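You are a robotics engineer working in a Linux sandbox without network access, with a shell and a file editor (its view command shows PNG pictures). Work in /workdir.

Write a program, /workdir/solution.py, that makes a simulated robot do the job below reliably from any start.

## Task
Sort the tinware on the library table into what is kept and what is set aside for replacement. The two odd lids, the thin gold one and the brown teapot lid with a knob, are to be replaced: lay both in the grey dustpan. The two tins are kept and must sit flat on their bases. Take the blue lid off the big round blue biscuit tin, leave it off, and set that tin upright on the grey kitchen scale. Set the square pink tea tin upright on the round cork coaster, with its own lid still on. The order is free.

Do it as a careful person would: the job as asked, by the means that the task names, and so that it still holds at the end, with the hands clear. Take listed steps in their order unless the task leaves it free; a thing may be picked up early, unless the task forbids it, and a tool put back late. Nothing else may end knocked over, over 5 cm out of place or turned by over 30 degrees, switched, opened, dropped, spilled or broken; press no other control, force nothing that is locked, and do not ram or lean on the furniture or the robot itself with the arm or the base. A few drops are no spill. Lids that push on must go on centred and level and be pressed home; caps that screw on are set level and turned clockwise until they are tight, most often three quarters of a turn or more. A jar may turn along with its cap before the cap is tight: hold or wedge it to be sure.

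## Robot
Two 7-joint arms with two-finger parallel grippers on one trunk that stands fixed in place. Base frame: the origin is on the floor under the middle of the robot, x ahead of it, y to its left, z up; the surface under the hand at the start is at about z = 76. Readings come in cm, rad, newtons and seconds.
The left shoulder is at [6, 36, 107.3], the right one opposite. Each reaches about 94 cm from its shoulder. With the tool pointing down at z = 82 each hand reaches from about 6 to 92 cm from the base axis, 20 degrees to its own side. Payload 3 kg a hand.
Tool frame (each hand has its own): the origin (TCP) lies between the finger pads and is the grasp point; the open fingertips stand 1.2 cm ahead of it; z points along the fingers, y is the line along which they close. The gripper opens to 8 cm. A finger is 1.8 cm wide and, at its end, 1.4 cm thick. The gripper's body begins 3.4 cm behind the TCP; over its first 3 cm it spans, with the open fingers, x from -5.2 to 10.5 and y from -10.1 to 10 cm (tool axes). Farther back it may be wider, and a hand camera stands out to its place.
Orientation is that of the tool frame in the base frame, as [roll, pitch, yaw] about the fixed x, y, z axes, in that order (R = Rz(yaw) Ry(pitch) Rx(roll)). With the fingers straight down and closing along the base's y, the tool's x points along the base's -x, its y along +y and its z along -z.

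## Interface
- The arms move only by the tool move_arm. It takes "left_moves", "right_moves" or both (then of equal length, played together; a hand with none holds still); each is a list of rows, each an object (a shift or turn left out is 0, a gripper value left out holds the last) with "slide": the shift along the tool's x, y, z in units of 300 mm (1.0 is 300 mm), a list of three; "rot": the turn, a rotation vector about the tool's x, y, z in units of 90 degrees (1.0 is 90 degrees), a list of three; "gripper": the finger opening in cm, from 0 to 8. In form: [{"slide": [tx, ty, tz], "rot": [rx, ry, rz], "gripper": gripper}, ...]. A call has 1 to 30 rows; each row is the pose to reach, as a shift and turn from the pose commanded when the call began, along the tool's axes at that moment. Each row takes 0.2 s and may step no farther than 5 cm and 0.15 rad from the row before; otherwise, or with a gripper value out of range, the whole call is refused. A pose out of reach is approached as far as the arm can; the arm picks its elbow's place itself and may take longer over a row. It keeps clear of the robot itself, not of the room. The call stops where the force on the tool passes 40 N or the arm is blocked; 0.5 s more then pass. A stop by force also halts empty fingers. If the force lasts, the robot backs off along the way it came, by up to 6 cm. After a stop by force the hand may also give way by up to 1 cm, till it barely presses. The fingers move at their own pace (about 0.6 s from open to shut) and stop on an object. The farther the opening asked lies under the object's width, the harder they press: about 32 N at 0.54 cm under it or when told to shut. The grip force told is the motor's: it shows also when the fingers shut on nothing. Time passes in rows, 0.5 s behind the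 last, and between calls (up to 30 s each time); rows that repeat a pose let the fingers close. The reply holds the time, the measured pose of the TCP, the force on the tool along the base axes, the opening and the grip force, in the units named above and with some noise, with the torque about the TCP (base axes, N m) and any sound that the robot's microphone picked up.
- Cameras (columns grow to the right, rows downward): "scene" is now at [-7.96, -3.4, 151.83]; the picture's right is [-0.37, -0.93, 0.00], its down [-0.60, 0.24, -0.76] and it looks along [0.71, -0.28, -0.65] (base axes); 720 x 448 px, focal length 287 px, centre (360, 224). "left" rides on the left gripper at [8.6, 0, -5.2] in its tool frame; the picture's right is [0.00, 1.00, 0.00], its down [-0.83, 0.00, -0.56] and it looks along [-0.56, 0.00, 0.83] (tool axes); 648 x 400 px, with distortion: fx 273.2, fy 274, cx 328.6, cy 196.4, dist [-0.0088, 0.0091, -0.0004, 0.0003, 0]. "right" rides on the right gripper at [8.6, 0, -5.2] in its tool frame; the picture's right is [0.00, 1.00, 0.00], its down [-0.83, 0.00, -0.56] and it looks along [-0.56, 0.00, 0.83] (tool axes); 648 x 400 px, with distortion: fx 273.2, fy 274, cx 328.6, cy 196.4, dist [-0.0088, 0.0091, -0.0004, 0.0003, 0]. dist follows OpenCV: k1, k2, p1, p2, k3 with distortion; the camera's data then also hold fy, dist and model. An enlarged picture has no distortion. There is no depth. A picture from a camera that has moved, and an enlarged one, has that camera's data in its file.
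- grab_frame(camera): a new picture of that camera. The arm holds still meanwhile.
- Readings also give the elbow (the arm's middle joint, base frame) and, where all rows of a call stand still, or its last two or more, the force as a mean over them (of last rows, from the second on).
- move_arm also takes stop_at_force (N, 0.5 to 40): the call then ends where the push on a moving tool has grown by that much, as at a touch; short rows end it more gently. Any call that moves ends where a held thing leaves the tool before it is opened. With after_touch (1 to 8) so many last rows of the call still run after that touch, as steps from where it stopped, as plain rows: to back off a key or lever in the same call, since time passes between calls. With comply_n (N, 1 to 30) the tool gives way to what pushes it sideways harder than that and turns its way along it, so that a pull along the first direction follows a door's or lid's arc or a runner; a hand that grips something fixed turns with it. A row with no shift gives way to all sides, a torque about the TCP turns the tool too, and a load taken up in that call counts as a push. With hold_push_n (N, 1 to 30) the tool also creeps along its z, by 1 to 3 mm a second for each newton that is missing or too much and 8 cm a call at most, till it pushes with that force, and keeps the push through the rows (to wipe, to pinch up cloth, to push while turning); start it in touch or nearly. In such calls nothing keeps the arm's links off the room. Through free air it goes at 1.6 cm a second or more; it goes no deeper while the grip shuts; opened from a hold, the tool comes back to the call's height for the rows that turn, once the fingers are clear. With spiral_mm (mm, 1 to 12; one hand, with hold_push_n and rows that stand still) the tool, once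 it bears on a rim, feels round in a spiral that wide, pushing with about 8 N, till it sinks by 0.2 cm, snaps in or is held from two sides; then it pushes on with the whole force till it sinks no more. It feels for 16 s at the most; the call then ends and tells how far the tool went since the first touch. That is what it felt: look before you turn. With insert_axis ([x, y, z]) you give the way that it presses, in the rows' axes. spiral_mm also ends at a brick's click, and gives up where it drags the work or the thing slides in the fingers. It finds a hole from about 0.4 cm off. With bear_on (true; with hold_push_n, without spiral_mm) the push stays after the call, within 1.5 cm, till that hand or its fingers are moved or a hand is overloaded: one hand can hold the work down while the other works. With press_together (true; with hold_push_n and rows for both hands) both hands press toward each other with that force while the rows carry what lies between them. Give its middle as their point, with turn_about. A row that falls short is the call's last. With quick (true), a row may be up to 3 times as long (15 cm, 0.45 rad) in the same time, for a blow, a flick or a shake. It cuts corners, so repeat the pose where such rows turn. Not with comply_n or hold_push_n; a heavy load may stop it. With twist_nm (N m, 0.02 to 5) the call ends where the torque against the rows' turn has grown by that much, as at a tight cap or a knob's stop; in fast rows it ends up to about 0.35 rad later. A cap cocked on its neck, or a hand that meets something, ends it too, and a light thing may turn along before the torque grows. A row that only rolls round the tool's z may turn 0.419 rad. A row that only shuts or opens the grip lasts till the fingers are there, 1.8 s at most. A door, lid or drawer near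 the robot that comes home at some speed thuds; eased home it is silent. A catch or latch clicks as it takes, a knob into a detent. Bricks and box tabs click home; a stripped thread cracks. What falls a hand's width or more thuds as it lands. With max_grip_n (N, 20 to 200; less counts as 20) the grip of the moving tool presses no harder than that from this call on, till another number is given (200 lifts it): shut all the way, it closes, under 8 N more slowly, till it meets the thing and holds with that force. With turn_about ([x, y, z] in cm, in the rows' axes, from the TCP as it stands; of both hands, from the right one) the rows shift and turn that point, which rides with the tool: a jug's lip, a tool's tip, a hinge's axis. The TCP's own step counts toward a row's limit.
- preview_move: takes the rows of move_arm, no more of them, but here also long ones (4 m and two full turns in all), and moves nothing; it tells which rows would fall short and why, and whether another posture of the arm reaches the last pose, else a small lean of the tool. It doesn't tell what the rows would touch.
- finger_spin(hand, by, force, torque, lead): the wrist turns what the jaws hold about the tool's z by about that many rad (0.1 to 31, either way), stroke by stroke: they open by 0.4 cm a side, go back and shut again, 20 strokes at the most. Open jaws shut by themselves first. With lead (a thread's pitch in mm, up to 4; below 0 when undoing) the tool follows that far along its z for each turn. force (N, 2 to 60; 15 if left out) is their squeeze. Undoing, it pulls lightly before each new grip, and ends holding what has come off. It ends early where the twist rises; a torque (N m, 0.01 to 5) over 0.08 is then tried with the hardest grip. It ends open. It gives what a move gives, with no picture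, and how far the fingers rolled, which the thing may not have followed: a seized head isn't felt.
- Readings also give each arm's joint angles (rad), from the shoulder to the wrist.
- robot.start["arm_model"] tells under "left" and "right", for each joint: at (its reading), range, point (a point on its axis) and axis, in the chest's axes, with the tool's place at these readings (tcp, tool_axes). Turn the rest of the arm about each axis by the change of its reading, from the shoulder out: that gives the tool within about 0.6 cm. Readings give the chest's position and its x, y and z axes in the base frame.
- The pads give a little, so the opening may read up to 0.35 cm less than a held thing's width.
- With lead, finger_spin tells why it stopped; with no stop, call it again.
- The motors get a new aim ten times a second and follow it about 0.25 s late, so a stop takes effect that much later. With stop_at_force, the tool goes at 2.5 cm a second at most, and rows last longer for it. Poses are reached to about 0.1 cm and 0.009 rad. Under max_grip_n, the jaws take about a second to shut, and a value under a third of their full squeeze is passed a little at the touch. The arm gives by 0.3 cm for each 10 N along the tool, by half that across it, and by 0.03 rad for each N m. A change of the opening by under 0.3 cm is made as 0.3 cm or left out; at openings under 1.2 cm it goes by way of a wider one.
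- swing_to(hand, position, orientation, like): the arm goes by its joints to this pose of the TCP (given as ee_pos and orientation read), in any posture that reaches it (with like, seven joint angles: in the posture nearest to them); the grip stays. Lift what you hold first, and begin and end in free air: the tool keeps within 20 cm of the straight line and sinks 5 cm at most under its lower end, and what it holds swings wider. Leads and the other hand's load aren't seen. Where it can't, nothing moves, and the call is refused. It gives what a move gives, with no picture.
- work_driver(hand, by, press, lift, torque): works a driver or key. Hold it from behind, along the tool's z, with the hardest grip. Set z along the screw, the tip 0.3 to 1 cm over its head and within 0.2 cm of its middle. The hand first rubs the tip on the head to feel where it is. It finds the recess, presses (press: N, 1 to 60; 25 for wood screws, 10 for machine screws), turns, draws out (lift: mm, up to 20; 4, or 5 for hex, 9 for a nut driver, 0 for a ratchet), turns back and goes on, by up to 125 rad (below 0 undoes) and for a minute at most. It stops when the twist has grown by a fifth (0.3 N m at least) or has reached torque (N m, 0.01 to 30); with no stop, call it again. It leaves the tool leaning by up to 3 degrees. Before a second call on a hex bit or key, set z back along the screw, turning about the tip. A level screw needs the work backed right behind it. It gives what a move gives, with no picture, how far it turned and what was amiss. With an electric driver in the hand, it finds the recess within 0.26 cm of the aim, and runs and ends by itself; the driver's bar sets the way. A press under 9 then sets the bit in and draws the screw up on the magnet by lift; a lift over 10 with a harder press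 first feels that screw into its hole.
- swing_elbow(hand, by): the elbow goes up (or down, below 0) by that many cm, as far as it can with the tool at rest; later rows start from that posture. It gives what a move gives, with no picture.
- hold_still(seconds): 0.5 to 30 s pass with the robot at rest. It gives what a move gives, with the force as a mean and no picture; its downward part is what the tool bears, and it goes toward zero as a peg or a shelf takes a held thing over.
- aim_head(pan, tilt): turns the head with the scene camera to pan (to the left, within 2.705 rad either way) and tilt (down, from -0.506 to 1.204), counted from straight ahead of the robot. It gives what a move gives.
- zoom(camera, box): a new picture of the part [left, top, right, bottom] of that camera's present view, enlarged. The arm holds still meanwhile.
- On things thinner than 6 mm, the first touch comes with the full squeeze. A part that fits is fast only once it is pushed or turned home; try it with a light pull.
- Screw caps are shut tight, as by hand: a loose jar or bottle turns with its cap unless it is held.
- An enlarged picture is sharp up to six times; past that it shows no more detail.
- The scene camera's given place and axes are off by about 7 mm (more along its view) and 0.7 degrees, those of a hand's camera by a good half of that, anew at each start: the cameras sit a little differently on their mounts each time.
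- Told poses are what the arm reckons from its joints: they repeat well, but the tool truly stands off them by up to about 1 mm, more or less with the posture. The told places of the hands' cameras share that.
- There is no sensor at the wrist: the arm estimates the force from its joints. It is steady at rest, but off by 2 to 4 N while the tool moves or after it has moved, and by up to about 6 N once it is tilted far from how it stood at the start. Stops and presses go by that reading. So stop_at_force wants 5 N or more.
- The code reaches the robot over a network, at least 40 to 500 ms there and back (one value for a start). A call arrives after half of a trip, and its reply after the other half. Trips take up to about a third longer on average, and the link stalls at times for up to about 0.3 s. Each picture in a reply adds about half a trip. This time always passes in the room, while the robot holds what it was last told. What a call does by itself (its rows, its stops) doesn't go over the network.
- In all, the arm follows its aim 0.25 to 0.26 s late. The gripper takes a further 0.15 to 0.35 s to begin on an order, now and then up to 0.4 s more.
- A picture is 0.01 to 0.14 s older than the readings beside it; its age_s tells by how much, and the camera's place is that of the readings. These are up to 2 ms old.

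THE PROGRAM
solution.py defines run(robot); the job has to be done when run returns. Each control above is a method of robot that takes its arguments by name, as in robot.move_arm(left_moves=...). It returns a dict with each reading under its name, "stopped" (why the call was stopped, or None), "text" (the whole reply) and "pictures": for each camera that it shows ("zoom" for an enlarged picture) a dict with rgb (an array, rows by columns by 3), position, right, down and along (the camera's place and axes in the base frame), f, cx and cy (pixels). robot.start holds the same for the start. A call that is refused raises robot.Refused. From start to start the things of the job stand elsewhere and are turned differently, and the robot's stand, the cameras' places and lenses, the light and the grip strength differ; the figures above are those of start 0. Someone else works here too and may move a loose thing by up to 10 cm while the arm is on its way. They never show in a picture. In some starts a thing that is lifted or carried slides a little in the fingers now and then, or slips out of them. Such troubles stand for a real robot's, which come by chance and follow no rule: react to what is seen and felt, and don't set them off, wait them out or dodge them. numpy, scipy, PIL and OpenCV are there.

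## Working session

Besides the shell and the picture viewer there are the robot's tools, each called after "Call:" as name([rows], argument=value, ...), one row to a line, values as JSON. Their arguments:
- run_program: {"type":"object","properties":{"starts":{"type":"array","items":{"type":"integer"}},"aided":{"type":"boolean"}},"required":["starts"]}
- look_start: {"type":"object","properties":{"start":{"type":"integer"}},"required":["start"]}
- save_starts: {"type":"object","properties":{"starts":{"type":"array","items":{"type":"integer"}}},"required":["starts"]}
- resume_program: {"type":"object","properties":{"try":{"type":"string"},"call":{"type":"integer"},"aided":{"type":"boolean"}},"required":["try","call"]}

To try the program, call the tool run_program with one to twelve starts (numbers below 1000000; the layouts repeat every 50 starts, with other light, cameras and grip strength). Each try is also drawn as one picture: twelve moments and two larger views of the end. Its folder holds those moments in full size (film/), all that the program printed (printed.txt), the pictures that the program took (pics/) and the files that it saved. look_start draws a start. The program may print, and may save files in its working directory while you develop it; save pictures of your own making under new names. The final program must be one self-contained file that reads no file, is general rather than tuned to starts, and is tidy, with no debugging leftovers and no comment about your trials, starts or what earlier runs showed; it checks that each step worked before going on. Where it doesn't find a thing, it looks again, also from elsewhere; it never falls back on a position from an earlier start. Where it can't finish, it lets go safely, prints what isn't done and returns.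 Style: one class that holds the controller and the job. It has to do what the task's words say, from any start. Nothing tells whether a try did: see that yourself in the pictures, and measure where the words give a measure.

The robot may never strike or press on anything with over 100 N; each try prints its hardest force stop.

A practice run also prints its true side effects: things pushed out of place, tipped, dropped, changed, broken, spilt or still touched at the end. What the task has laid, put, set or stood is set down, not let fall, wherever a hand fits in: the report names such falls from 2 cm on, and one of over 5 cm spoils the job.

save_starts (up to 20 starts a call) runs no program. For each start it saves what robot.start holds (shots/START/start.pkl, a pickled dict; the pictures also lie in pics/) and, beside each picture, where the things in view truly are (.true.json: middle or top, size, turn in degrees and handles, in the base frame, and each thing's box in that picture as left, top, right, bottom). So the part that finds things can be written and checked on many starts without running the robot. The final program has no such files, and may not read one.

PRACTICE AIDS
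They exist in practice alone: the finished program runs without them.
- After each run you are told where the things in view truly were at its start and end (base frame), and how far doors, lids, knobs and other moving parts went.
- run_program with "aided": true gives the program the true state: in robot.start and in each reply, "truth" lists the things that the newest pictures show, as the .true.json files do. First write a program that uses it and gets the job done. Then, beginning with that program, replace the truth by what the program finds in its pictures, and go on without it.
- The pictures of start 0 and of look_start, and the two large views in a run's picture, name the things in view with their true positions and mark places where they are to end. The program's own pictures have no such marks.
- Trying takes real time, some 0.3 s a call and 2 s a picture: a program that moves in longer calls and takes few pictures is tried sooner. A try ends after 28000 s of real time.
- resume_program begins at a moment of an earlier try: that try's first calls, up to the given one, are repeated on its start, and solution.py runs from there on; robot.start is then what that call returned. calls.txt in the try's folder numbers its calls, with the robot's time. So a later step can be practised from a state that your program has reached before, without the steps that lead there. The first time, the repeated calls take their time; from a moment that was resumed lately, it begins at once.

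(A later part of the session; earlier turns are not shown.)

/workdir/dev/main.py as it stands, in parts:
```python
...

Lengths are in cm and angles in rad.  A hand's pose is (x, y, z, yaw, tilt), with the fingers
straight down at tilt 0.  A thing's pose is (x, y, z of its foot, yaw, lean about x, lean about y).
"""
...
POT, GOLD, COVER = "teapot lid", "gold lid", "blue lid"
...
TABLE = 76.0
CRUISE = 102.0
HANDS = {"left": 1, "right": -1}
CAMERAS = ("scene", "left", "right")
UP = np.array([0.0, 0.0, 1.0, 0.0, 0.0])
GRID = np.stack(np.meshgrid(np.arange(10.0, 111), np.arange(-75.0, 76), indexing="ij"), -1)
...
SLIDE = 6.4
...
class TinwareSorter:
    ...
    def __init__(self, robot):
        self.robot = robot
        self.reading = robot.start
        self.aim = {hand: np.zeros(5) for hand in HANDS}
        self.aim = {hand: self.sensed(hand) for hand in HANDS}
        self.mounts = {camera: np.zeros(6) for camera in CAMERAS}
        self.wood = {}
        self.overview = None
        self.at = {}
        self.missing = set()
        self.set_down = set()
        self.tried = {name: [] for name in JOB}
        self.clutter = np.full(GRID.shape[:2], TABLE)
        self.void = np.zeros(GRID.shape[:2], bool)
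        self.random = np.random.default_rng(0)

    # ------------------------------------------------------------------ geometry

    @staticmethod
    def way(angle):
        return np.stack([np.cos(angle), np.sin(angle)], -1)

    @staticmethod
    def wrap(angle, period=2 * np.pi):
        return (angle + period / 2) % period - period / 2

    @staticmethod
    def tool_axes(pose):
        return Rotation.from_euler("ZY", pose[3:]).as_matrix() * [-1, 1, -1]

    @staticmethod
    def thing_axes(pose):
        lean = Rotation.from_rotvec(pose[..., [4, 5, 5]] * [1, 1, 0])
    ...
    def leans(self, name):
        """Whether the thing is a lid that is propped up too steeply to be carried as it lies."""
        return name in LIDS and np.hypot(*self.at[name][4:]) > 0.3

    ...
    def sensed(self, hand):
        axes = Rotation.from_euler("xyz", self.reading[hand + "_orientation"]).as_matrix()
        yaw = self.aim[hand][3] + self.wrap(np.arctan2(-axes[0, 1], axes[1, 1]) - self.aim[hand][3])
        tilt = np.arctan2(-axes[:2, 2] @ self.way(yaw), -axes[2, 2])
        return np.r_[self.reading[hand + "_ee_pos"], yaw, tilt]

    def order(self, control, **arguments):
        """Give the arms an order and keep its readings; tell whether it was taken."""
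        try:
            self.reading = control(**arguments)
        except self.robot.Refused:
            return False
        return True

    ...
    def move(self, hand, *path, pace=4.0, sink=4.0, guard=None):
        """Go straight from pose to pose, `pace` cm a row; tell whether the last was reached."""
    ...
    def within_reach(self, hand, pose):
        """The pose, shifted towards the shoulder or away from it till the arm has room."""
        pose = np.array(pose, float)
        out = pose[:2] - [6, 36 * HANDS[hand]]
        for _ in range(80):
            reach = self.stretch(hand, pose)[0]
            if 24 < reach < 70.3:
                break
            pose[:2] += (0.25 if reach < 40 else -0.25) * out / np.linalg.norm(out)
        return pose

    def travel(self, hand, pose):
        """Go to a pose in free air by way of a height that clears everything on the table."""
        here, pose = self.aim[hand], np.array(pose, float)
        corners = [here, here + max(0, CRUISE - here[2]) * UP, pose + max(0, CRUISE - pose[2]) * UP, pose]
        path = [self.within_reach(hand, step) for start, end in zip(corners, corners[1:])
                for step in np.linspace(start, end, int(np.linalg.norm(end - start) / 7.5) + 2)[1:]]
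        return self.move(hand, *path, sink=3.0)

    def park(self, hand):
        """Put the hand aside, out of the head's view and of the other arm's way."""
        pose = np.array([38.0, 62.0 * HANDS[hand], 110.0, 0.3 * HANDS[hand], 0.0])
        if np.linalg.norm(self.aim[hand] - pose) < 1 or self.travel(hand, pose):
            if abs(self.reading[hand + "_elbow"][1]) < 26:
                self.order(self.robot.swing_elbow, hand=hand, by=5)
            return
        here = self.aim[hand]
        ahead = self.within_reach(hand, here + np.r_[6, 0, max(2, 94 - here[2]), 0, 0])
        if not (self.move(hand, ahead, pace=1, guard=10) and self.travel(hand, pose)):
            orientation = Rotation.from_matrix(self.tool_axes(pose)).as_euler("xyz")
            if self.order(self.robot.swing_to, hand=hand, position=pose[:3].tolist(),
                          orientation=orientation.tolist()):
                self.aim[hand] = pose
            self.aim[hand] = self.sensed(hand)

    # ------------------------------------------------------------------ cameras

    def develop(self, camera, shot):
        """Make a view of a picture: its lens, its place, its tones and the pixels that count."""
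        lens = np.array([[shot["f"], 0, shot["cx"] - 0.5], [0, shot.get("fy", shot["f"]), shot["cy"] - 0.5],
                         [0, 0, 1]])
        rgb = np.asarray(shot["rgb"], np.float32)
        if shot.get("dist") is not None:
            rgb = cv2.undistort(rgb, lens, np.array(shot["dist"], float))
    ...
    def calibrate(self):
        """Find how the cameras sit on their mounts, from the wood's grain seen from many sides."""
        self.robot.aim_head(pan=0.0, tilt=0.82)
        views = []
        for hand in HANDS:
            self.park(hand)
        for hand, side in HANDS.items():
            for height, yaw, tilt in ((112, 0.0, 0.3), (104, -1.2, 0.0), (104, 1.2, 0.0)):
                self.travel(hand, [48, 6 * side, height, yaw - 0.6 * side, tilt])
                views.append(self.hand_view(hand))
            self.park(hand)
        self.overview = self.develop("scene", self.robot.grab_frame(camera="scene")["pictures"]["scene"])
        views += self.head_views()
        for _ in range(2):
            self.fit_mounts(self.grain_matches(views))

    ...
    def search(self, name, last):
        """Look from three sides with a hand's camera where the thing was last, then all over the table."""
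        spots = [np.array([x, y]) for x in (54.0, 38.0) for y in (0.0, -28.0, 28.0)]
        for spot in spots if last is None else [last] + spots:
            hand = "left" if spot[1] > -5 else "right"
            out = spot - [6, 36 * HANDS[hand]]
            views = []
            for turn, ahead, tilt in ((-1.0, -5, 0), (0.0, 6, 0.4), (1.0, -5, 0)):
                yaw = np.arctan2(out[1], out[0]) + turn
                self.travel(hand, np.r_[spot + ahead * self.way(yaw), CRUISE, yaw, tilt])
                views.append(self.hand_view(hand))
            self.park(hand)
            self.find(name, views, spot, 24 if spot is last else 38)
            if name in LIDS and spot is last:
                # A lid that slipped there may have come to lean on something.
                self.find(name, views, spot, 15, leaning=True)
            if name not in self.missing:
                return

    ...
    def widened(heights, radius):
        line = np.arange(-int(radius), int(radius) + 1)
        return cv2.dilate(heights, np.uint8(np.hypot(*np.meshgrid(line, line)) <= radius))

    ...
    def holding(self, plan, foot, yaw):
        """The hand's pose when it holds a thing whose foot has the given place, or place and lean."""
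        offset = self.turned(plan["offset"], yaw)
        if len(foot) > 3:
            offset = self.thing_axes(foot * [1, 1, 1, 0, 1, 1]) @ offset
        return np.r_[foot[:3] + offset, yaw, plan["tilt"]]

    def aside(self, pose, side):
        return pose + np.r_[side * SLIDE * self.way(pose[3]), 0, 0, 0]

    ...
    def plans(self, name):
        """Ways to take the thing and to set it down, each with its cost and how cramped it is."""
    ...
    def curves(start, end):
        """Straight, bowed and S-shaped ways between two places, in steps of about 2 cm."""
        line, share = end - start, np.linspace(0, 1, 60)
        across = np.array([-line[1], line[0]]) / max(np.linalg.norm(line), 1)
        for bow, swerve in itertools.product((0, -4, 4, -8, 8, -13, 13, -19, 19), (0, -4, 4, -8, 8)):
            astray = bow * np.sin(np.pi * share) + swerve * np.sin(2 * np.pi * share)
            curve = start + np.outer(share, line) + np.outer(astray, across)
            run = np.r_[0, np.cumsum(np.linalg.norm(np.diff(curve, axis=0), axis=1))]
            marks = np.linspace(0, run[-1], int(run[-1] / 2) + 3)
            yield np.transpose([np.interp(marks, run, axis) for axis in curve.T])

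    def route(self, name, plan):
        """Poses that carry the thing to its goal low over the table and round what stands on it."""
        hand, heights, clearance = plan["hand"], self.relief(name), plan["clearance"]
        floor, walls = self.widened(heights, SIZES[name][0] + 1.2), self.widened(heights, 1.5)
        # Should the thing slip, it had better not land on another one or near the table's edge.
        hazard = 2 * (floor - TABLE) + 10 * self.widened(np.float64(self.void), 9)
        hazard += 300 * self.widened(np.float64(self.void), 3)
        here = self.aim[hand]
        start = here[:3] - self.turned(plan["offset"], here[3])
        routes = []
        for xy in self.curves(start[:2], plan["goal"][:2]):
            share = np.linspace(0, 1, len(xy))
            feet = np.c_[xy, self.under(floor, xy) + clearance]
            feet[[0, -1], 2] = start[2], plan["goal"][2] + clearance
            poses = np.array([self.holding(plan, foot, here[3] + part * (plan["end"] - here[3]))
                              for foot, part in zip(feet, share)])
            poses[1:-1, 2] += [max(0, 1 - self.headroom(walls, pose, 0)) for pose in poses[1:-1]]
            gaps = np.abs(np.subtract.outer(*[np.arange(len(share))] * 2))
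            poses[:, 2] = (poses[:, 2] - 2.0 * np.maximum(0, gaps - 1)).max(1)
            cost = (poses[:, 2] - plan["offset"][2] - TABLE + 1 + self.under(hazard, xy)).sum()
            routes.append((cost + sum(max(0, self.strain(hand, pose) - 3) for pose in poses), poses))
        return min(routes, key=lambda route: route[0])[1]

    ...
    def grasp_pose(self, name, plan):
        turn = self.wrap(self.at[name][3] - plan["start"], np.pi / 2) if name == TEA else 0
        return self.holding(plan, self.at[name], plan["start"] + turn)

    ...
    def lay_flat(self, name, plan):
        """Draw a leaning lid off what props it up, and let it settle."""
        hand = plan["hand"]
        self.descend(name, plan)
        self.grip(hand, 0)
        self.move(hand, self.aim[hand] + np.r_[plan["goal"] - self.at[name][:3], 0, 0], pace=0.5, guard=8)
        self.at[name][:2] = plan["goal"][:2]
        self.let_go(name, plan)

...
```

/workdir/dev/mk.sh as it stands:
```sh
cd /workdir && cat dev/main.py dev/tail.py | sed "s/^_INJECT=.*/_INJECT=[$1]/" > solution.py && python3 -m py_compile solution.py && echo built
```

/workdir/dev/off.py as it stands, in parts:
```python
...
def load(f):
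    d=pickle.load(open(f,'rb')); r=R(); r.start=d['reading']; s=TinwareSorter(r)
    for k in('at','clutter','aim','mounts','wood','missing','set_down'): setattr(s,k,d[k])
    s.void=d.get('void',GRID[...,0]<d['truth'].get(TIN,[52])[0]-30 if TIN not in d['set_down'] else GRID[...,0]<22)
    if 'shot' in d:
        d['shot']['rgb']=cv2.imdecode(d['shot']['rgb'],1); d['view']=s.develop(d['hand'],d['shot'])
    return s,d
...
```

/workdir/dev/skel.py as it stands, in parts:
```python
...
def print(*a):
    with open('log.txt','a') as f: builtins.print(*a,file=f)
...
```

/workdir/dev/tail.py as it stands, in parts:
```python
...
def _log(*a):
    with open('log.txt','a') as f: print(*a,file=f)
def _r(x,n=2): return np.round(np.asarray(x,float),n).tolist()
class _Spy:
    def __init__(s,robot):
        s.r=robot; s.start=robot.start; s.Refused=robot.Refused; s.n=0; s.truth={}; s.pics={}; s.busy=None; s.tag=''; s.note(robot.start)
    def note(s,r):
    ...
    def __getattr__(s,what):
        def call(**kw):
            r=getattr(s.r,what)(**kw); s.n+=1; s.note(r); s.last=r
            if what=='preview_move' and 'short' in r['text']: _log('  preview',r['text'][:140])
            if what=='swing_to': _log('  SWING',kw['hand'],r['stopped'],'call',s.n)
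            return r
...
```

```bash
cd /workdir && cp dev/main.py dev/main_027.py && python3 - <<'E'
s=open('dev/main.py').read()
def rep(a,b):
    global s
    assert s.count(a)==1,(s.count(a),a)
    s=s.replace(a,b)
rep('''A hand's pose is (x, y, z, yaw, tilt), with the fingers
straight down at tilt 0.  A thing's pose is (x, y, z of its foot, yaw, lean about x, lean about y).''',
'''A hand's pose is (x, y, z, yaw, tilt, roll), with the fingers
straight down at tilt and roll 0.  A thing's pose is (x, y, z of its foot, yaw, lean about x, lean about y).''')
rep("UP = np.array([0.0, 0.0, 1.0, 0.0, 0.0])","UP = np.eye(6)[2]")
rep("np.zeros(5) for hand","np.zeros(6) for hand")
rep('''    @staticmethod
    def tool_axes(pose):
        return Rotation.from_euler("ZY", pose[3:])''','''    @staticmethod
    def hand_pose(x, y, z, yaw=0.0, tilt=0.0):
        return np.array([x, y, z, yaw, tilt, 0.0])

    @staticmethod
    def tool_axes(pose):
        return Rotation.from_euler("ZYX", pose[3:])''')
rep('''        yaw = self.aim[hand][3] + self.wrap(np.arctan2(-axes[0, 1], axes[1, 1]) - self.aim[hand][3])
        tilt = np.arctan2(-axes[:2, 2] @ self.way(yaw), -axes[2, 2])
        return np.r_[self.reading[hand + "_ee_pos"], yaw, tilt]
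''','''        angles, aimed = Rotation.from_matrix(axes * [-1, 1, -1]).as_euler("ZYX"), self.aim[hand][3:]
        return np.r_[self.reading[hand + "_ee_pos"], aimed + self.wrap(angles - aimed)]
''')
rep('''        here, pose = self.aim[hand], np.array(pose, float)
''','''        here = self.aim[hand]
''')
rep('''        pose = np.array(pose, float)
        out = pose[:2]''','''        pose = pose.copy()
        out = pose[:2]''')
a=s.index('    def park(self, hand):'); b=s.index('    # ------------------------------------------------------------------ cameras')
s=s[:a]+'''    def park(self, hand):
        """Put the hand aside, out of the head's view and of the other arm's way, and unwind the arm."""
        pose = self.hand_pose(38, 62 * HANDS[hand], 110, 0.3 * HANDS[hand])
        there = np.linalg.norm(self.aim[hand] - pose) < 1 or self.travel(hand, pose)
        if not there:
            ahead = self.aim[hand] + self.hand_pose(6, 0, max(2, 94 - self.aim[hand][2]))
            there = self.move(hand, self.within_reach(hand, ahead), pace=1, guard=10) and self.travel(hand, pose)
        easy = self.robot.start[hand + "_joint angles"]
        if not there or np.abs(np.subtract(self.reading[hand + "_joint angles"], easy))[:3].max() > 1.1:
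            self.order(self.robot.swing_elbow, hand=hand, by=25)
            orientation = Rotation.from_matrix(self.tool_axes(pose)).as_euler("xyz").tolist()
            if self.order(self.robot.swing_to, hand=hand, position=pose[:3].tolist(), orientation=orientation,
                          like=list(easy)):
                self.aim[hand] = pose
            self.aim[hand] = self.sensed(hand)

'''+s[b:]
rep("[48, 6 * side, height, yaw - 0.6 * side, tilt])","self.hand_pose(48, 6 * side, height, yaw - 0.6 * side, tilt))")
rep('''        spots = [np.array([x, y]) for x in (54.0, 38.0) for y in (0.0, -28.0, 28.0)]
''','''        spots = list(np.array([(46, 0), (46, -28), (46, 28), (64, -6)]))
''')
rep('''            for turn, ahead, tilt in ((-1.0, -5, 0), (0.0, 6, 0.4), (1.0, -5, 0)):
                yaw = np.arctan2(out[1], out[0]) + turn
                self.travel(hand, np.r_[spot + ahead * self.way(yaw), CRUISE, yaw, tilt])
''','''            for turn in (-1.4, 0, 1.4):
                self.travel(hand, self.hand_pose(*spot, CRUISE, np.arctan2(out[1], out[0]) + turn))
''')
rep('return np.r_[foot[:3] + offset, yaw, plan["tilt"]]','return self.hand_pose(*(foot[:3] + offset), yaw, plan["tilt"])')
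rep("return pose + np.r_[side * SLIDE * self.way(pose[3]), 0, 0, 0]","return pose + self.hand_pose(*(side * SLIDE * self.way(pose[3])), 0)")
rep('''marks = np.linspace(0, run[-1], int(run[-1] / 2) + 3)''','''marks = np.r_[np.arange(0, run[-1] - 0.3, 2), run[-1]]''')
rep('''self.aim[hand] + np.r_[plan["goal"] - self.at[name][:3], 0, 0], pace''','''self.aim[hand] + self.hand_pose(*(plan["goal"] - self.at[name][:3])), pace''')
open('dev/main.py','w').write(s)
t=open('dev/tail.py').read()
t=t.replace("""            if what=='swing_to': _log('  SWING',kw['hand'],r['stopped'],'call',s.n)""","""            if what in('swing_to','swing_elbow'): _log('  SWING',what,kw['hand'],r['stopped'],_r(was[kw['hand']+'_joint angles'],1),'->',_r(r[kw['hand']+'_joint angles'],1),r[kw['hand']+'_ee_pos'],'call',s.n)
            if 'left_joint angles' in r: s.was=r""").replace("            r=getattr(s.r,what)(**kw); s.n+=1;","""            was=s.was
            try: r=getattr(s.r,what)(**kw)
            except s.Refused as e: _log('  REFUSED',what,str(e)[:200]); raise
            s.n+=1;""").replace("s.n=0; s.truth={};","s.n=0; s.was=robot.start; s.truth={};")
open('dev/tail.py','w').write(t)
o=open('dev/off.py').read()
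o=o.replace("    s.void=","    s.aim={h:np.r_[a,0][:6] for h,a in s.aim.items()}\n    s.void=")
open('dev/off.py','w').write(o)
E
grep -n "0, 0\]" dev/main.py | cut -c1-150; python3 - <<'E'
import sys; sys.path.insert(0,'/workdir/dev')
from off import *
np.set_printoptions(suppress=True,linewidth=200,precision=2)
for run in ('027_start153','027_start157','027_start152'):
  for f in sorted(glob.glob('/workdir/runs/%s/plan_*.pkl'%run)):
    s,d=load(f); name=d['name']
    if name not in (COVER,) or s.leans(name): continue
    plan=min(s.plans(name),key=lambda p:p['cost']); h=plan['hand']; s.aim[h]=s.grasp_pose(name,plan)+plan['clearance']*UP
    P=s.route(name,plan); print(run,len(P),P[::3,:3].tolist() and np.round(P[::3,:3]).astype(int).tolist()); print(s.sensed('left'),d['aim']['left']); break
E
cat dev/sum.py
```

```text
452:                blur = slack * view["lens"][0, 0] / np.linalg.norm(back.mean((0, 1)))
621:        return ndimage.map_coordinates(heights, (points[:, :2] - GRID[0, 0]).T, order=0, mode="nearest")
834:        self.at[name] = np.r_[here[:3] - self.turned(plan["offset"], here[3]), here[3], 0, 0]
884:        self.at[name] = np.r_[plan["goal"], plan["end"], 0, 0]
027_start153 14 [[52, 15, 90], [51, 21, 90], [49, 27, 90], [48, 32, 90], [46, 38, 88]]
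[ 37.94  62.03 109.99   0.3   -0.     0.  ] [ 38.   62.  110.    0.3  -0. ]
027_start157 14 [[57, 10, 90], [56, 16, 90], [54, 22, 90], [53, 28, 90], [51, 33, 88]]
[ 37.92  61.97 109.99   0.3   -0.     0.  ] [ 37.99  62.   110.     0.3   -0.  ]
027_start152 14 [[57, 10, 90], [56, 16, 90], [54, 22, 90], [53, 27, 90], [51, 33, 88]]
[ 37.97  62.   109.98   0.3    0.    -0.  ] [ 38.   62.  110.    0.3   0. ]
import sys,glob,re
for d in sorted(glob.glob('/workdir/runs/%s_*'%sys.argv[1]),key=lambda d:int(d.split('start')[1])):
    print('==',d.split('/')[-1]); nprev=0; plans=[]; touches=[]; shows={}
    try: L=open(d+'/log.txt').read().split('\n')
    except: continue
    for l in L:
        l=l.strip()
        if l.startswith('preview'): nprev+=1; continue
        if l.startswith('plan'):
            m=re.search(r"plan (\w+).*'hand': '(\w).*'cost': ([-\d.]+)",l); plans.append('%s:%s%.0f'%(m[1],m[2],float(m[3])) if m else l); continue
        if l.startswith('touch'): touches.append(l[6:]); continue
        if l.startswith('approach True') or l.startswith('in_hand True'):
            m=re.search(r'shows ([-\d. ]+)',l); e=re.search(r'\(\[([^\]]*)\]',l)
            big=e and max(abs(float(x)) for x in e[1].split(',')[:2])>0.45 or e and abs(float(e[1].split(',')[2]))>0.9
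            if big or (m and min(map(float,m[1].split()))<0.4): print('  ',l[:150])
            continue
        if l.startswith(('mounts','route')) or (l.startswith('survey') and '{' not in l) or not l: continue
        l=re.sub(r"\{.*?\} ","",l,count=1) if l.startswith('STOP') else l
        l=re.sub(r"stopped in (row \d+) \(\w+ hand\): ",r"\1 ",l); l=re.sub(r"; the commanded pose.*? call"," call",l); l=re.sub(r"time: .* call","short call",l)
        if l.startswith('END'): l=re.sub(r' (lid|tin) ',' ',l).replace(' t0','')
        print('  ',l[:200])
    print('   plans',' '.join(plans),'| touches',' '.join(touches),'| previews failed',nprev)
```

```bash
cd /workdir && grep -n -B14 -A3 "moved coaster" runs/027_start164/log.txt | cut -c1-220; grep -h "moved" runs/02[0-7]_*/log.txt | python3 -c "
import sys,re,collections,numpy as np
for l in sys.stdin:
    m=re.search(r'moved (.*?) \[(.*?)\] \[(.*?)\] call \d+ (.*)',l); a,b=[np.array(eval(x)) for x in (m[2],m[3])]; d=np.linalg.norm(a[:2]-b[:2])
    if d>2.5: print(m[1],'%.1f'%d,m[4],end=' | ')
"
```

```text
59-  in_hand True w 2.02 f 28.7 [0.0, 0.0, 3.2]   call 173
60-  touch -0.07
61-survey t=404 call 181 tea tin 0.88, biscuit tin 0.92, blue lid 0.92, dustpan 0.81, scale 0.79, gold lid 0.81, teapot lid 0.93, coaster 0.90 
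62-  preview left hand would fall short: row 2, 3, 4, 5, 6, 7, 8 (row 2: joint 7 at its end (1 is at the shoulder); short by 10.5 cm and 1.169 rad; anoth
63-plan gold lid {'hand': 'left', 'tilt': 0.0, 'offset': [0.0, 4.35, 1.4], 'goal': [31.93, -37.51, 76.35], 'start': 0.0, 'end': 0.52, 'entry': 0.0, 'exit': 0.0, 'cost': 114.69, 'cramped': 5.3}
64-plan biscuit tin {'hand': 'right', 'tilt': 0.0, 'offset': [0.0, 9.47, 6.2], 'goal': [84.95, -0.4, 77.8], 'start': 1.31, 'end': 1.83, 'entry': 0.0, 'exit': 0.0, 'cost': 3.6, 'cramped': 0.0}
65-  approach True ([0.05, 0.04, 0.0],) shows 0.88 0.84 0.72 call 192
66-  in_hand True w 0.46 f 29.0 [-0.5, 9.46, 6.2] ([-0.1, -0.13, 0.69], 'tilt', 1.0) shows 0.72 call 195
67-  route 20 top 5.8
68-  in_hand True w 0.46 f 29.0 [-0.6, 9.45, 6.2] ([0.04, -0.03, 0.5], 'tilt', 1.0) shows 0.72 call 197
69-  in_hand True w 0.46 f 29.0 [-0.7, 9.44, 6.3] ([-0.07, 0.07, 0.54], 'tilt', 1.0) shows 0.72 call 199
70-  in_hand True w 0.46 f 29.3 [-0.7, 9.44, 6.3] ([0.03, 0.06, 0.59], 'tilt', 1.0) shows 0.72 call 201
71-  in_hand True w 0.46 f 29.0 [-0.6, 9.45, 6.2] ([-0.06, 0.01, 0.58], 'tilt', 1.0) shows 0.72 call 203
72-  !! moved gold lid [45.0, -24.0, 76.0, -1.57, 0.0] [44.2, -24.2, 76.0, -1.47, 0.0] call 205 held biscuit tin
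73:  !! moved coaster [57.0, -9.0, 76.0, 1.33, 0.0] [51.9, -17.7, 76.0, 1.29, 0.0] call 205 held biscuit tin
74-  INJECT drop at [56.96, 1.21, 89.22, 1.56, 0.0] call 206
75-  in_hand False w 0.0 f 22.7 [-0.6, 9.45, 6.2] ([0.55, 0.03, 7.54], 'tilt', 7.0)  call 206
76-survey t=454 call 211 tea tin 0.88, biscuit tin 0.69, blue lid 0.92, dustpan 0.81, scale 0.42, gold lid 0.66, teapot lid 0.93, coaster 0.90 
teapot lid 4.7 approach teapot lid | tea tin 81.0 approach teapot lid | tea tin 81.0 survey | tea tin 81.2 approach teapot lid | tea tin 81.1 survey | tea tin 81.9 approach teapot lid | tea tin 81.9 survey | tea tin 2.6 approach tea tin | teapot lid 8.1 approach teapot lid | gold lid 8.9 approach gold lid | scale 2.5 held biscuit tin | scale 7.5 held biscuit tin | gold lid 3.3 flat teapot lid | teapot lid 5.4 approach teapot lid | teapot lid 6.8 approach teapot lid | coaster 10.1 held biscuit tin | gold lid 3.1 flat teapot lid | 
```

```bash
cd /workdir && python3 - <<'E'
s=open('dev/main.py').read()
a='''        hazard = 2 * (floor - TABLE) + 10 * self.widened(np.float64(self.void), 9)
'''
b='''        hazard = 2 * (floor - TABLE) + 3 * (floor > TABLE) + 10 * self.widened(np.float64(self.void), 9)
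'''
assert a in s; open('dev/main.py','w').write(s.replace(a,b))
E
sh dev/mk.sh "'EDGE',GOLD,POT,COVER,TIN"
```

```text
built
```

Call:
run_program(starts=[152,153,157,155,156,158], aided=true)

```text
start 152: the program ran to its end; ended at 849 s after 411 calls; force stops 0; side effects: none; picture: runs/028_start152/film.png
truly, at the start (base frame, cm): wax tin lid middle [50.2, 9.0, 85.2], turned -90.0 degrees; dustpan top [42.0, -37.0, 76.5], turned -90.0 degrees; teapot lid middle [68.9, -19.7, 78.0], turned 111.0 degrees; biscuit tin middle [57.0, 10.0, 80.2], turned -90.0 degrees; kitchen scale pan top [89.8, -1.0, 77.8], turned -90.0 degrees; tea tin middle [36.5, 7.3, 81.6], turned -162.0 degrees; coaster middle [65.1, -7.2, 76.3], turned -179.0 degrees; lid middle [57.0, 10.0, 84.8], turned -90.0 degrees; dustpan middle [42.0, -33.2, 79.2], turned -90.0 degrees; mug middle [69.0, -36.0, 80.7], turned -70.0 degrees; lid middle [36.5, 7.3, 86.7], turned -162.0 degrees; teaspoon middle [59.0, -47.0, 76.7], turned -85.0 degrees; middle table drawer middle [46.1, -10.0, 65.3], slid to 0.0 (shut 0.0, open 28.1); milk jug middle [85.0, -21.0, 81.0], turned 90.0 degrees; kettle switch middle [81.7, -38.1, 79.8], turned to 0.0 degrees (shut 0.0, open 14.0); mug middle [74.0, -50.0, 80.7], turned -120.0 degrees
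truly, at the end (base frame, cm): wax tin lid middle [35.2, -40.6, 76.8], turned -130.0 degrees; dustpan top [41.6, -37.3, 76.5], turned -90.0 degrees; teapot lid middle [46.6, -37.7, 78.4], turned -177.0 degrees; biscuit tin middle [88.8, 0.6, 82.0], turned -79.0 degrees; tea tin middle [64.6, -7.4, 82.2], turned -165.0 degrees; coaster middle [65.1, -7.2, 76.3], turned -179.0 degrees; dustpan middle [41.6, -33.5, 79.2], turned -90.0 degrees; teaspoon middle [59.0, -47.0, 76.7], turned -85.0 degrees; book middle [66.0, -68.0, 77.5], turned -179.0 degrees; book middle [67.0, 56.0, 77.5], turned 38.0 degrees; lid middle [50.9, 34.1, 77.7], turned -91.0 degrees
truly, parts that move: middle table drawer slides from 0 (shut) to 281 (open) mm: 0 at the start, 0 to 0 on the way, 0 at the end; kettle switch turns from 0 (shut) to 14 (open) degrees: 0 at the start, 0 to 0 on the way, 0 at the end; kitchen scale tare button slides from 0 (shut) to 2 (open) mm: -0 at the start, -0 to -0 on the way, -0 at the end; right table drawer slides from 0 (shut) to 281 (open) mm: 0 at the start, 0 to 0 on the way, 0 at the end; kettle lid turns from 0 (shut) to 82 (open) degrees: -0 at the start, -0 to -0 on the way, -0 at the end; left table drawer slides from 0 (shut) to 281 (open) mm: 0 at the start, 0 to 0 on the way, 0 at the end
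The tinware is sorted.

start 153: the program ran to its end; ended at 1022 s after 471 calls; force stops 2, the hardest at 54 N; side effects: none; picture: runs/028_start153/film.png
truly, at the start (base frame, cm): wax tin lid middle [45.2, 14.0, 85.2], turned -90.0 degrees; dustpan top [38.0, -36.9, 76.5], turned -91.0 degrees; teapot lid middle [56.5, -14.2, 78.0], turned -4.0 degrees; biscuit tin middle [52.0, 15.0, 80.2], turned -90.0 degrees; kitchen scale pan top [84.8, 4.0, 77.8], turned -90.0 degrees; tea tin middle [34.9, -4.9, 81.6], turned 6.0 degrees; coaster middle [59.8, -2.2, 76.3], turned 85.0 degrees; lid middle [52.0, 15.0, 84.8], turned -90.0 degrees; lid middle [34.9, -4.9, 86.7], turned 6.0 degrees; mug middle [64.0, -31.0, 80.7], turned -70.0 degrees; dustpan middle [38.1, -33.1, 79.2], turned -91.0 degrees; teaspoon middle [54.0, -42.0, 76.7], turned -85.0 degrees; kettle lid middle [87.4, -30.6, 97.5], turned to -0.0 degrees (shut 0.0, open 82.0); mug middle [69.0, -45.0, 80.7], turned -120.0 degrees; kettle switch middle [76.7, -33.1, 79.8], turned to 0.0 degrees (shut 0.0, open 14.0); milk jug middle [80.0, -16.0, 81.0], turned 90.0 degrees
truly, at the end (base frame, cm): wax tin lid middle [44.3, -40.8, 76.8], turned -6.0 degrees; dustpan top [38.0, -37.0, 76.5], turned -91.0 degrees; teapot lid middle [32.5, -37.5, 78.4], turned 26.0 degrees; biscuit tin middle [85.0, 4.3, 82.0], turned -94.0 degrees; tea tin middle [59.3, -2.3, 82.2], turned 15.0 degrees; coaster middle [59.5, -2.2, 76.3], turned 83.0 degrees; book middle [61.0, -63.0, 77.5], turned -179.0 degrees; book middle [62.0, 61.0, 77.5], turned 38.0 degrees; lid middle [46.0, 39.0, 77.7], turned -88.0 degrees; teaspoon middle [54.0, -42.0, 76.7], turned -85.0 degrees;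 dustpan middle [38.1, -33.2, 79.2], turned -91.0 degrees; water jug middle [63.0, -84.0, 86.5], turned 70.0 degrees; right table drawer middle [41.1, -58.3, 65.3], slid to 0.0 (shut 0.0, open 28.1)
truly, parts that move: kettle lid turns from 0 (shut) to 82 (open) degrees: -0 at the start, -0 to -0 on the way, -0 at the end; kettle switch turns from 0 (shut) to 14 (open) degrees: 0 at the start, 0 to 0 on the way, 0 at the end; right table drawer slides from 0 (shut) to 281 (open) mm: 0 at the start, 0 to 0 on the way, 0 at the end; kitchen scale tare button slides from 0 (shut) to 2 (open) mm: -0 at the start, -0 to -0 on the way, -0 at the end; middle table drawer slides from 0 (shut) to 281 (open) mm: 0 at the start, 0 to 0 on the way, 0 at the end; left table drawer slides from 0 (shut) to 281 (open) mm: 0 at the start, 0 to 0 on the way, 0 at the end
The tinware is sorted.

start 157: the program ran to its end; ended at 706 s after 332 calls; force stops 0; side effects: none; picture: runs/028_start157/film.png
truly, at the start (base frame, cm): wax tin lid middle [50.2, 9.0, 85.2], turned -90.0 degrees; dustpan top [42.0, -40.6, 76.5], turned -86.0 degrees; teapot lid middle [64.5, -20.8, 78.0], turned -175.0 degrees; biscuit tin middle [57.0, 10.0, 80.2], turned -90.0 degrees; kitchen scale pan top [89.8, -1.0, 77.8], turned -90.0 degrees; tea tin middle [38.3, -3.4, 81.6], turned -128.0 degrees; coaster middle [67.0, -9.0, 76.3], turned -90.0 degrees; lid middle [57.0, 10.0, 84.8], turned -90.0 degrees; mug middle [69.0, -36.0, 80.7], turned -70.0 degrees; dustpan middle [41.7, -36.8, 79.2], turned -86.0 degrees; teaspoon middle [59.0, -47.0, 76.7], turned -85.0 degrees; mug middle [74.0, -50.0, 80.7], turned -120.0 degrees; kettle lid middle [92.4, -35.6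, 97.5], turned to -0.0 degrees (shut 0.0, open 82.0); kettle switch middle [81.7, -38.1, 79.8], turned to 0.0 degrees (shut 0.0, open 14.0); kitchen scale tare button middle [79.4, -6.5, 77.9], slid to -0.0 (shut 0.0, open 0.2); lid middle [38.3, -3.4, 86.7], turned -128.0 degrees
truly, at the end (base frame, cm): wax tin lid middle [48.9, -44.2, 76.8], turned 28.0 degrees; dustpan top [42.1, -41.0, 76.5], turned -87.0 degrees; teapot lid middle [37.2, -42.0, 78.4], turned -173.0 degrees; biscuit tin middle [88.5, 0.6, 82.0], turned -95.0 degrees; tea tin middle [67.1, -9.0, 82.2], turned -136.0 degrees; coaster middle [67.0, -9.0, 76.3], turned -90.0 degrees; dustpan middle [41.8, -37.2, 79.2], turned -87.0 degrees; teaspoon middle [59.0, -47.0, 76.7], turned -85.0 degrees; book middle [66.0, -68.0, 77.5], turned -179.0 degrees; book middle [67.0, 56.0, 77.5], turned 38.0 degrees; lid middle [51.0, 33.9, 77.7], turned -90.0 degrees
truly, parts that move: kettle lid turns from 0 (shut) to 82 (open) degrees: -0 at the start, -0 to -0 on the way, -0 at the end; kettle switch turns from 0 (shut) to 14 (open) degrees: 0 at the start, 0 to 0 on the way, 0 at the end; kitchen scale tare button slides from 0 (shut) to 2 (open) mm: -0 at the start, -0 to -0 on the way, -0 at the end; middle table drawer slides from 0 (shut) to 281 (open) mm: 0 at the start, 0 to 0 on the way, 0 at the end; left table drawer slides from 0 (shut) to 281 (open) mm: 0 at the start, 0 to 0 on the way, 0 at the end; right table drawer slides from 0 (shut) to 281 (open) mm: 0 at the start, 0 to 0 on the way, 0 at the end
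The tinware is sorted.

start 155: the program ran to its end; ended at 725 s after 315 calls; force stops 0; side effects: none; picture: runs/028_start155/film.png
truly, at the start (base frame, cm): wax tin lid middle [45.2, 19.0, 85.2], turned -90.0 degrees; dustpan top [36.5, -24.1, 76.5], turned -93.0 degrees; teapot lid middle [60.7, -12.0, 78.0], turned 19.0 degrees; biscuit tin middle [52.0, 20.0, 80.2], turned -90.0 degrees; kitchen scale pan top [84.8, 9.0, 77.8], turned -90.0 degrees; tea tin middle [32.9, 14.3, 81.6], turned 27.0 degrees; coaster middle [60.6, -0.1, 76.3], turned 93.0 degrees; lid middle [52.0, 20.0, 84.8], turned -90.0 degrees; mug middle [64.0, -26.0, 80.7], turned -70.0 degrees; kettle lid middle [87.4, -25.6, 97.5], turned to -0.0 degrees (shut 0.0, open 82.0); lid middle [32.9, 14.3, 86.7], turned 27.0 degrees; kettle switch middle [76.7, -28.1, 79.8], turned to 0.0 degrees (shut 0.0, open 14.0); mug middle [69.0, -40.0, 80.7], turned -120.0 degrees; teaspoon middle [54.0, -37.0, 76.7], turned -85.0 degrees; dustpan middle [36.6, -20.3, 79.2], turned -93.0 degrees; milk jug middle [80.0, -11.0, 81.0], turned 90.0 degrees
truly, at the end (base frame, cm): wax tin lid middle [41.4, -24.8, 76.8], turned 162.0 degrees; dustpan top [36.4, -24.1, 76.5], turned -92.0 degrees; teapot lid middle [31.8, -24.2, 78.4], turned 105.0 degrees; biscuit tin middle [85.2, 9.4, 82.0], turned -86.0 degrees; tea tin middle [60.7, -0.1, 82.2], turned 29.0 degrees; coaster middle [60.6, -0.1, 76.3], turned 93.0 degrees; lid middle [46.0, 44.0, 77.7], turned -91.0 degrees; water jug middle [63.0, -79.0, 86.5], turned 70.0 degrees; book middle [61.0, -58.0, 77.5], turned -179.0 degrees; book middle [62.0, 66.0, 77.5], turned 38.0 degrees; teaspoon middle [54.0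, -37.0, 76.7], turned -85.0 degrees
truly, parts that move: kettle lid turns from 0 (shut) to 82 (open) degrees: -0 at the start, -0 to -0 on the way, -0 at the end; kettle switch turns from 0 (shut) to 14 (open) degrees: 0 at the start, 0 to 0 on the way, 0 at the end; kitchen scale tare button slides from 0 (shut) to 2 (open) mm: -0 at the start, -0 to -0 on the way, -0 at the end; middle table drawer slides from 0 (shut) to 281 (open) mm: 0 at the start, 0 to 0 on the way, 0 at the end; right table drawer slides from 0 (shut) to 281 (open) mm: 0 at the start, 0 to 0 on the way, 0 at the end; left table drawer slides from 0 (shut) to 281 (open) mm: 0 at the start, 0 to 0 on the way, 0 at the end
The tinware is sorted.

start 156: the program ran to its end; ended at 582 s after 284 calls; force stops 1, the hardest at 40 N; side effects: none; picture: runs/028_start156/film.png
truly, at the start (base frame, cm): wax tin lid middle [40.2, 19.0, 85.2], turned -90.0 degrees; dustpan top [32.0, -27.0, 76.5], turned -90.0 degrees; teapot lid middle [53.0, -12.0, 78.0], turned -90.0 degrees; biscuit tin middle [47.0, 20.0, 80.2], turned -90.0 degrees; kitchen scale pan top [79.8, 9.0, 77.8], turned -90.0 degrees; tea tin middle [33.8, 1.9, 81.6], turned 67.0 degrees; coaster middle [48.2, 1.8, 76.3], turned 71.0 degrees; lid middle [47.0, 20.0, 84.8], turned -90.0 degrees; mug middle [59.0, -26.0, 80.7], turned -70.0 degrees; kettle lid middle [82.4, -25.6, 97.5], turned to -0.0 degrees (shut 0.0, open 82.0); kettle switch middle [71.7, -28.1, 79.8], turned to 0.0 degrees (shut 0.0, open 14.0); mug middle [64.0, -40.0, 80.7], turned -120.0 degrees; teaspoon middle [49.0, -37.0, 76.7], turned -85.0 degrees; milk jug middle [75.0, -11.0, 81.0], turned 90.0 degrees; lid middle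 [33.8, 1.9, 86.7], turned 67.0 degrees; desk lamp middle [84.1, 49.0, 98.8], turned -78.0 degrees
truly, at the end (base frame, cm): wax tin lid middle [36.8, -27.5, 76.8], turned -103.0 degrees; dustpan top [32.0, -27.0, 76.5], turned -90.0 degrees; teapot lid middle [26.8, -27.4, 78.4], turned -151.0 degrees; biscuit tin middle [79.8, 9.6, 82.0], turned -86.0 degrees; tea tin middle [48.1, 1.8, 82.2], turned 60.0 degrees; coaster middle [48.2, 1.8, 76.3], turned 71.0 degrees; water jug middle [58.0, -79.0, 86.5], turned 70.0 degrees; book middle [56.0, -58.0, 77.5], turned -179.0 degrees; lid middle [42.9, 44.0, 77.7], turned -90.0 degrees; book middle [57.0, 66.0, 77.5], turned 38.0 degrees; teaspoon middle [49.0, -37.0, 76.7], turned -85.0 degrees
truly, parts that move: kettle lid turns from 0 (shut) to 82 (open) degrees: -0 at the start, -0 to -0 on the way, -0 at the end; kettle switch turns from 0 (shut) to 14 (open) degrees: 0 at the start, 0 to 0 on the way, 0 at the end; kitchen scale tare button slides from 0 (shut) to 2 (open) mm: -0 at the start, -0 to -0 on the way, -0 at the end; middle table drawer slides from 0 (shut) to 281 (open) mm: 0 at the start, 0 to 0 on the way, 0 at the end
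The tinware is sorted.

start 158: the program ran to its end; ended at 940 s after 406 calls; force stops 0; side effects: none; picture: runs/028_start158/film.png
truly, at the start (base frame, cm): wax tin lid middle [50.2, 19.0, 85.2], turned -90.0 degrees; dustpan top [42.0, -27.0, 76.5], turned -90.0 degrees; teapot lid middle [68.1, -12.3, 78.0], turned 96.0 degrees; biscuit tin middle [57.0, 20.0, 80.2], turned -90.0 degrees; kitchen scale pan top [89.8, 9.0, 77.8], turned -90.0 degrees; tea tin middle [33.1, 1.9, 81.6], turned -174.0 degrees; coaster middle [65.0, 1.8, 76.3], turned 2.0 degrees; lid middle [57.0, 20.0, 84.8], turned -90.0 degrees; lid middle [33.1, 1.9, 86.7], turned -174.0 degrees; dustpan middle [42.0, -23.2, 79.2], turned -90.0 degrees; mug middle [69.0, -26.0, 80.7], turned -70.0 degrees; teaspoon middle [59.0, -37.0, 76.7], turned -85.0 degrees; mug middle [74.0, -40.0, 80.7], turned -120.0 degrees; kettle lid middle [92.4, -25.6, 97.5], turned to -0.0 degrees (shut 0.0, open 82.0); kettle switch middle [81.7, -28.1, 79.8], turned to 0.0 degrees (shut 0.0, open 14.0); milk jug middle [85.0, -11.0, 81.0], turned 90.0 degrees
truly, at the end (base frame, cm): wax tin lid middle [34.8, -30.5, 76.8], turned -118.0 degrees; dustpan top [41.3, -27.2, 76.5], turned -89.0 degrees; teapot lid middle [46.2, -27.4, 78.4], turned -162.0 degrees; biscuit tin middle [89.9, 9.6, 82.0], turned -90.0 degrees; tea tin middle [65.0, 1.8, 82.2], turned -165.0 degrees; coaster middle [65.0, 1.8, 76.3], turned 2.0 degrees; lid middle [51.0, 44.0, 77.7], turned -90.0 degrees; water jug middle [68.0, -79.0, 86.5], turned 70.0 degrees; book middle [66.0, -58.0, 77.5], turned -179.0 degrees; book middle [67.0, 66.0, 77.5], turned 38.0 degrees
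truly, parts that move: kettle lid turns from 0 (shut) to 82 (open) degrees: -0 at the start, -0 to -0 on the way, -0 at the end; kettle switch turns from 0 (shut) to 14 (open) degrees: 0 at the start, 0 to 0 on the way, 0 at the end; middle table drawer slides from 0 (shut) to 281 (open) mm: 0 at the start, 0 to 0 on the way, 0 at the end; kitchen scale tare button slides from 0 (shut) to 2 (open) mm: -0 at the start, -0 to -0 on the way, -0 at the end; left table drawer slides from 0 (shut) to 281 (open) mm: 0 at the start, 0 to 0 on the way, 0 at the end; right table drawer slides from 0 (shut) to 281 (open) mm: 0 at the start, 0 to 0 on the way, 0 at the end
The tinware is sorted.
```

```bash
cd /workdir && python3 dev/sum.py 028 > /tmp/s.txt; grep -v "in_hand\|FIND\|SWING\|INJECT\|flat\|approach True" /tmp/s.txt | cut -c1-230; echo; grep SWING /tmp/s.txt | cut -c1-190 | head -14; grep -c SWING /tmp/s.txt;  grep -h "REFUSED" runs/028*/log.txt
```

```text
== 028_start152
   END gold [3.3, -6.4] z76.3 teapot [0.4, 5.0] z76.3 blue [-40.1, -30.8] z76.0 biscuit [-1.0, 1.6] z77.8 tea [0.5, 0.2] z76.6 tealid [0.0, 0.0, 9.8]
   plans gold:r1 gold:r35 teapot:r1 gold:r273 teapot:r31 gold:r98 teapot:r12 gold:r36 blue:l0 gold:r36 blue:l-0 gold:r36 blue:l1 gold:r37 biscuit:l61 gold:r37 biscuit:l61 gold:r36 tea:r0 gold:r37 gold:r35 gold:r38 gold:r36 | touch
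== 028_start153
   !! moved gold lid [47.3, -19.6, 76.0, -1.69, 0.0] [47.1, -19.0, 76.0, -1.64, 0.0] call 87 held teapot lid
   STOP right at [48.65, -21.66, 79.74, 1.05, 0.0, -0.0] to [48.67, -21.58, 79.6, 1.05, 0.0, 0.0] row 15 the force on the tool changed by as much as was asked call 111 approach teapot lid
   approach False ([-0.03, 0.32, -0.8],) shows 0.50 0.48 call 111
   STOP right at [48.8, -21.83, 79.91, -0.0, 0.4, 0.0] to [48.76, -21.85, 79.8, 0.0, 0.4, 0.0] row 15 the force on the tool changed by as much as was asked call 130 approach teapot lid
   approach False ([0.06, 0.05, -0.8],) shows 0.43 0.36 call 130
   STOP right at [48.38, -21.47, 84.81, 1.84, 0.0, -0.01] to [48.45, -21.5, 84.12, 1.83, -0.0, -0.0] short call 262 held teapot lid
   STOP right at [47.54, -21.68, 79.79, 1.83, -0.0, 0.0] to [47.49, -21.79, 79.6, 1.83, 0.0, 0.0] row 16 the force on the tool changed by as much as was asked call 284 approach teapot lid
   approach False ([0.09, 0.41, -0.8],) shows 0.66 0.57 call 284
   END gold [3.7, 6.4] z76.4 teapot [0.6, -5.5] z76.3 blue [-31.9, -41.3] z76.0 biscuit [0.2, 0.3] z77.8 tea [-0.1, 0.2] z76.6 tealid [0.0, 0.0, 9.8]
   plans gold:r3 gold:l24 gold:r54 teapot:r1 gold:r135 teapot:r5 gold:r135 teapot:r6 gold:r135 blue:l0 gold:r136 blue:l0 gold:r320 blue:l1 gold:r320 biscuit:l3 gold:r183 tea:r760 teapot:r7 gold:r183 tea:r760 teapot:r8 gold:r182 te
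== 028_start155
   !! moved gold lid [51.8, -11.8, 76.0, -2.22, 0.0] [51.1, -10.6, 76.0, -2.16, 0.0] call 65 held teapot lid
   !! moved teapot lid [56.4, -15.2, 75.8, -0.35, 8.0] [60.3, -13.9, 76.0, -0.52, 1.0] call 86 approach teapot lid
   !! moved teapot lid [60.3, -13.9, 76.0, -0.52, 1.0] [63.4, -13.0, 76.0, -0.52, 0.0] call 87 approach teapot lid
   approach False ([-6.98, -2.65, 0.15],) shows 0.41 0.08 call 87
   END gold [0.5, 5.0] z76.3 teapot [0.3, -4.6] z76.3 blue [-37.3, -36.7] z76.0 biscuit [0.4, 0.4] z77.8 tea [-0.0, -0.1] z76.6 tealid [0.0, 0.0, 9.8]
   plans gold:l3 gold:l32 teapot:l1 gold:l32 teapot:r9 gold:r13 teapot:l7 blue:l0 blue:l0 blue:l1 biscuit:l2 biscuit:l2 tea:r-0 | touches 0.35 0.04 -0.11 0.02 -0.10 0.04 -0.13 -0.03 0.12 0.00 | previews failed 0
== 028_start156
   STOP left at [38.01, 62.25, 109.45, 0.3, 0.01, -0.01] to [38.0, 62.0, 110.0, 0.3, 0.0, 0.0] short call 248 survey
   END gold [0.5, 4.8] z76.3 teapot [0.4, -5.2] z76.3 blue [-36.9, -34.4] z76.0 biscuit [0.0, 0.6] z77.8 tea [-0.0, 0.1] z76.6 tealid [0.0, 0.0, 9.8]
   plans gold:l2 gold:r3 teapot:l0 teapot:l2 blue:l0 blue:l0 blue:l1 biscuit:l1 biscuit:l1 tea:r-0 | touches 0.32 0.26 -0.09 0.02 -0.07 0.11 -0.10 -0.02 -0.86 0.20 | previews failed 2
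== 028_start157
   STOP left at [37.95, 61.41, 110.84, 0.31, -0.0, 0.02] to [38.0, 62.0, 110.0, 0.3, 0.0, 0.0] short call 288 survey
   END gold [3.6, 6.6] z76.4 teapot [0.7, -4.9] z76.3 blue [-29.9, -40.3] z76.0 biscuit [-1.3, 1.6] z77.8 tea [0.0, 0.1] z76.6 tealid [0.0, 0.0, 9.8]
   plans gold:r3 gold:r12 gold:r5 teapot:r4 teapot:r6 teapot:r7 blue:l0 blue:l-0 blue:l0 biscuit:l65 biscuit:l65 tea:r-0 | touches 0.29 -0.89 0.07 -0.11 0.06 -0.12 0.06 -0.13 -0.04 0.47 -0.09 | previews failed 0
== 028_start158
   approach False ([0.03, -0.02, 0.0],) shows 0.51 0.67 0.19 call 113
   STOP left at [38.49, 62.38, 109.79, 0.29, 0.01, -0.0] to [38.0, 62.0, 110.0, 0.3, 0.0, 0.0] short call 256 survey
   STOP right at [53.04, -20.24, 84.17, 1.25, -0.0, -0.01] to [38.37, -33.04, 81.35, 1.05, 0.0, 0.0] row 5 the held thing left the tool call 338 held gold lid
   END gold [3.2, -6.6] z76.3 teapot [0.3, 4.9] z76.3 blue [-34.4, -38.9] z76.0 biscuit [0.1, 0.6] z77.8 tea [0.0, 0.0] z76.6 tealid [0.0, 0.0, 9.8]
   plans gold:r1 gold:r33 teapot:r6 gold:l221 teapot:l40 gold:r34 teapot:r19 gold:r34 blue:l0 gold:r34 blue:l-0 gold:r34 blue:l0 gold:r34 biscuit:l5 gold:r34 biscuit:l5 gold:r34 tea:r0 gold:r34 teapot:r20 gold:r35 gold:l36 gold:l3

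   SWING swing_elbow right None [-1.2, -0.5, 0.5, 2.4, 0.3, 1.2, -0.6] -> [-1.1, -0.5, 0.4, 2.4, 0.2, 1.2, -0.5] [38.02, -61.99, 110.02] call 79
   SWING swing_to right None [-1.1, -0.5, 0.4, 2.4, 0.2, 1.2, -0.5] -> [-0.3, -0.5, -0.3, 2.4, -0.1, 1.1, -0.3] [38.0, -62.02, 109.98] call 80
   SWING swing_elbow right None [-1.8, -0.8, 1.0, 2.4, 0.7, 1.4, -1.0] -> [-1.2, -0.5, 0.5, 2.4, 0.2, 1.2, -0.6] [38.0, -62.04, 109.94] call 120
   SWING swing_to right None [-1.2, -0.5, 0.5, 2.4, 0.2, 1.2, -0.6] -> [-0.3, -0.5, -0.3, 2.4, -0.1, 1.1, -0.3] [38.05, -61.99, 110.02] call 121
   SWING swing_elbow right None [-1.1, -0.5, 0.4, 2.4, 0.2, 1.2, -0.6] -> [-0.8, -0.4, 0.1, 2.4, 0.1, 1.1, -0.4] [37.85, -62.05, 109.92] call 386
   SWING swing_to right None [-0.8, -0.4, 0.1, 2.4, 0.1, 1.1, -0.4] -> [-0.3, -0.5, -0.3, 2.4, -0.1, 1.1, -0.3] [37.97, -61.96, 109.96] call 387
   SWING swing_elbow right None [-1.0, -0.5, 0.3, 2.4, 0.1, 1.1, -0.5] -> [-1.0, -0.5, 0.3, 2.4, 0.1, 1.1, -0.5] [37.86, -61.97, 110.01] call 92
   SWING swing_to right None [-1.0, -0.5, 0.3, 2.4, 0.1, 1.1, -0.5] -> [-0.3, -0.5, -0.4, 2.4, -0.2, 1.2, -0.2] [37.99, -61.96, 109.99] call 93
   SWING swing_elbow right None [-0.9, -0.4, 0.2, 2.4, 0.1, 1.1, -0.5] -> [-0.9, -0.4, 0.2, 2.4, 0.1, 1.1, -0.5] [38.01, -62.05, 109.96] call 273
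   SWING swing_to right None [-0.9, -0.4, 0.2, 2.4, 0.1, 1.1, -0.5] -> [-0.3, -0.5, -0.4, 2.4, -0.2, 1.1, -0.2] [38.02, -62.01, 110.0] call 274
   SWING swing_elbow left None [1.8, 0.5, -2.5, 2.4, 0.3, 1.2, -0.7] -> [1.9, 0.5, -2.6, 2.4, 0.3, 1.2, -0.6] [38.01, 61.97, 109.92] call 295
   SWING swing_to left None [1.9, 0.5, -2.6, 2.4, 0.3, 1.2, -0.6] -> [-0.3, -0.5, -0.3, 2.4, -0.1, 1.1, -0.3] [38.02, 62.0, 109.95] call 296
   SWING swing_elbow right None [-1.4, -0.6, 0.6, 2.4, 0.3, 1.2, -0.7] -> [-1.0, -0.5, 0.3, 2.4, 0.1, 1.1, -0.5] [37.85, -61.92, 110.0] call 396
   SWING swing_to right None [-1.0, -0.5, 0.3, 2.4, 0.1, 1.1, -0.5] -> [-0.3, -0.5, -0.4, 2.4, -0.2, 1.2, -0.2] [37.98, -62.02, 110.01] call 397
28
```

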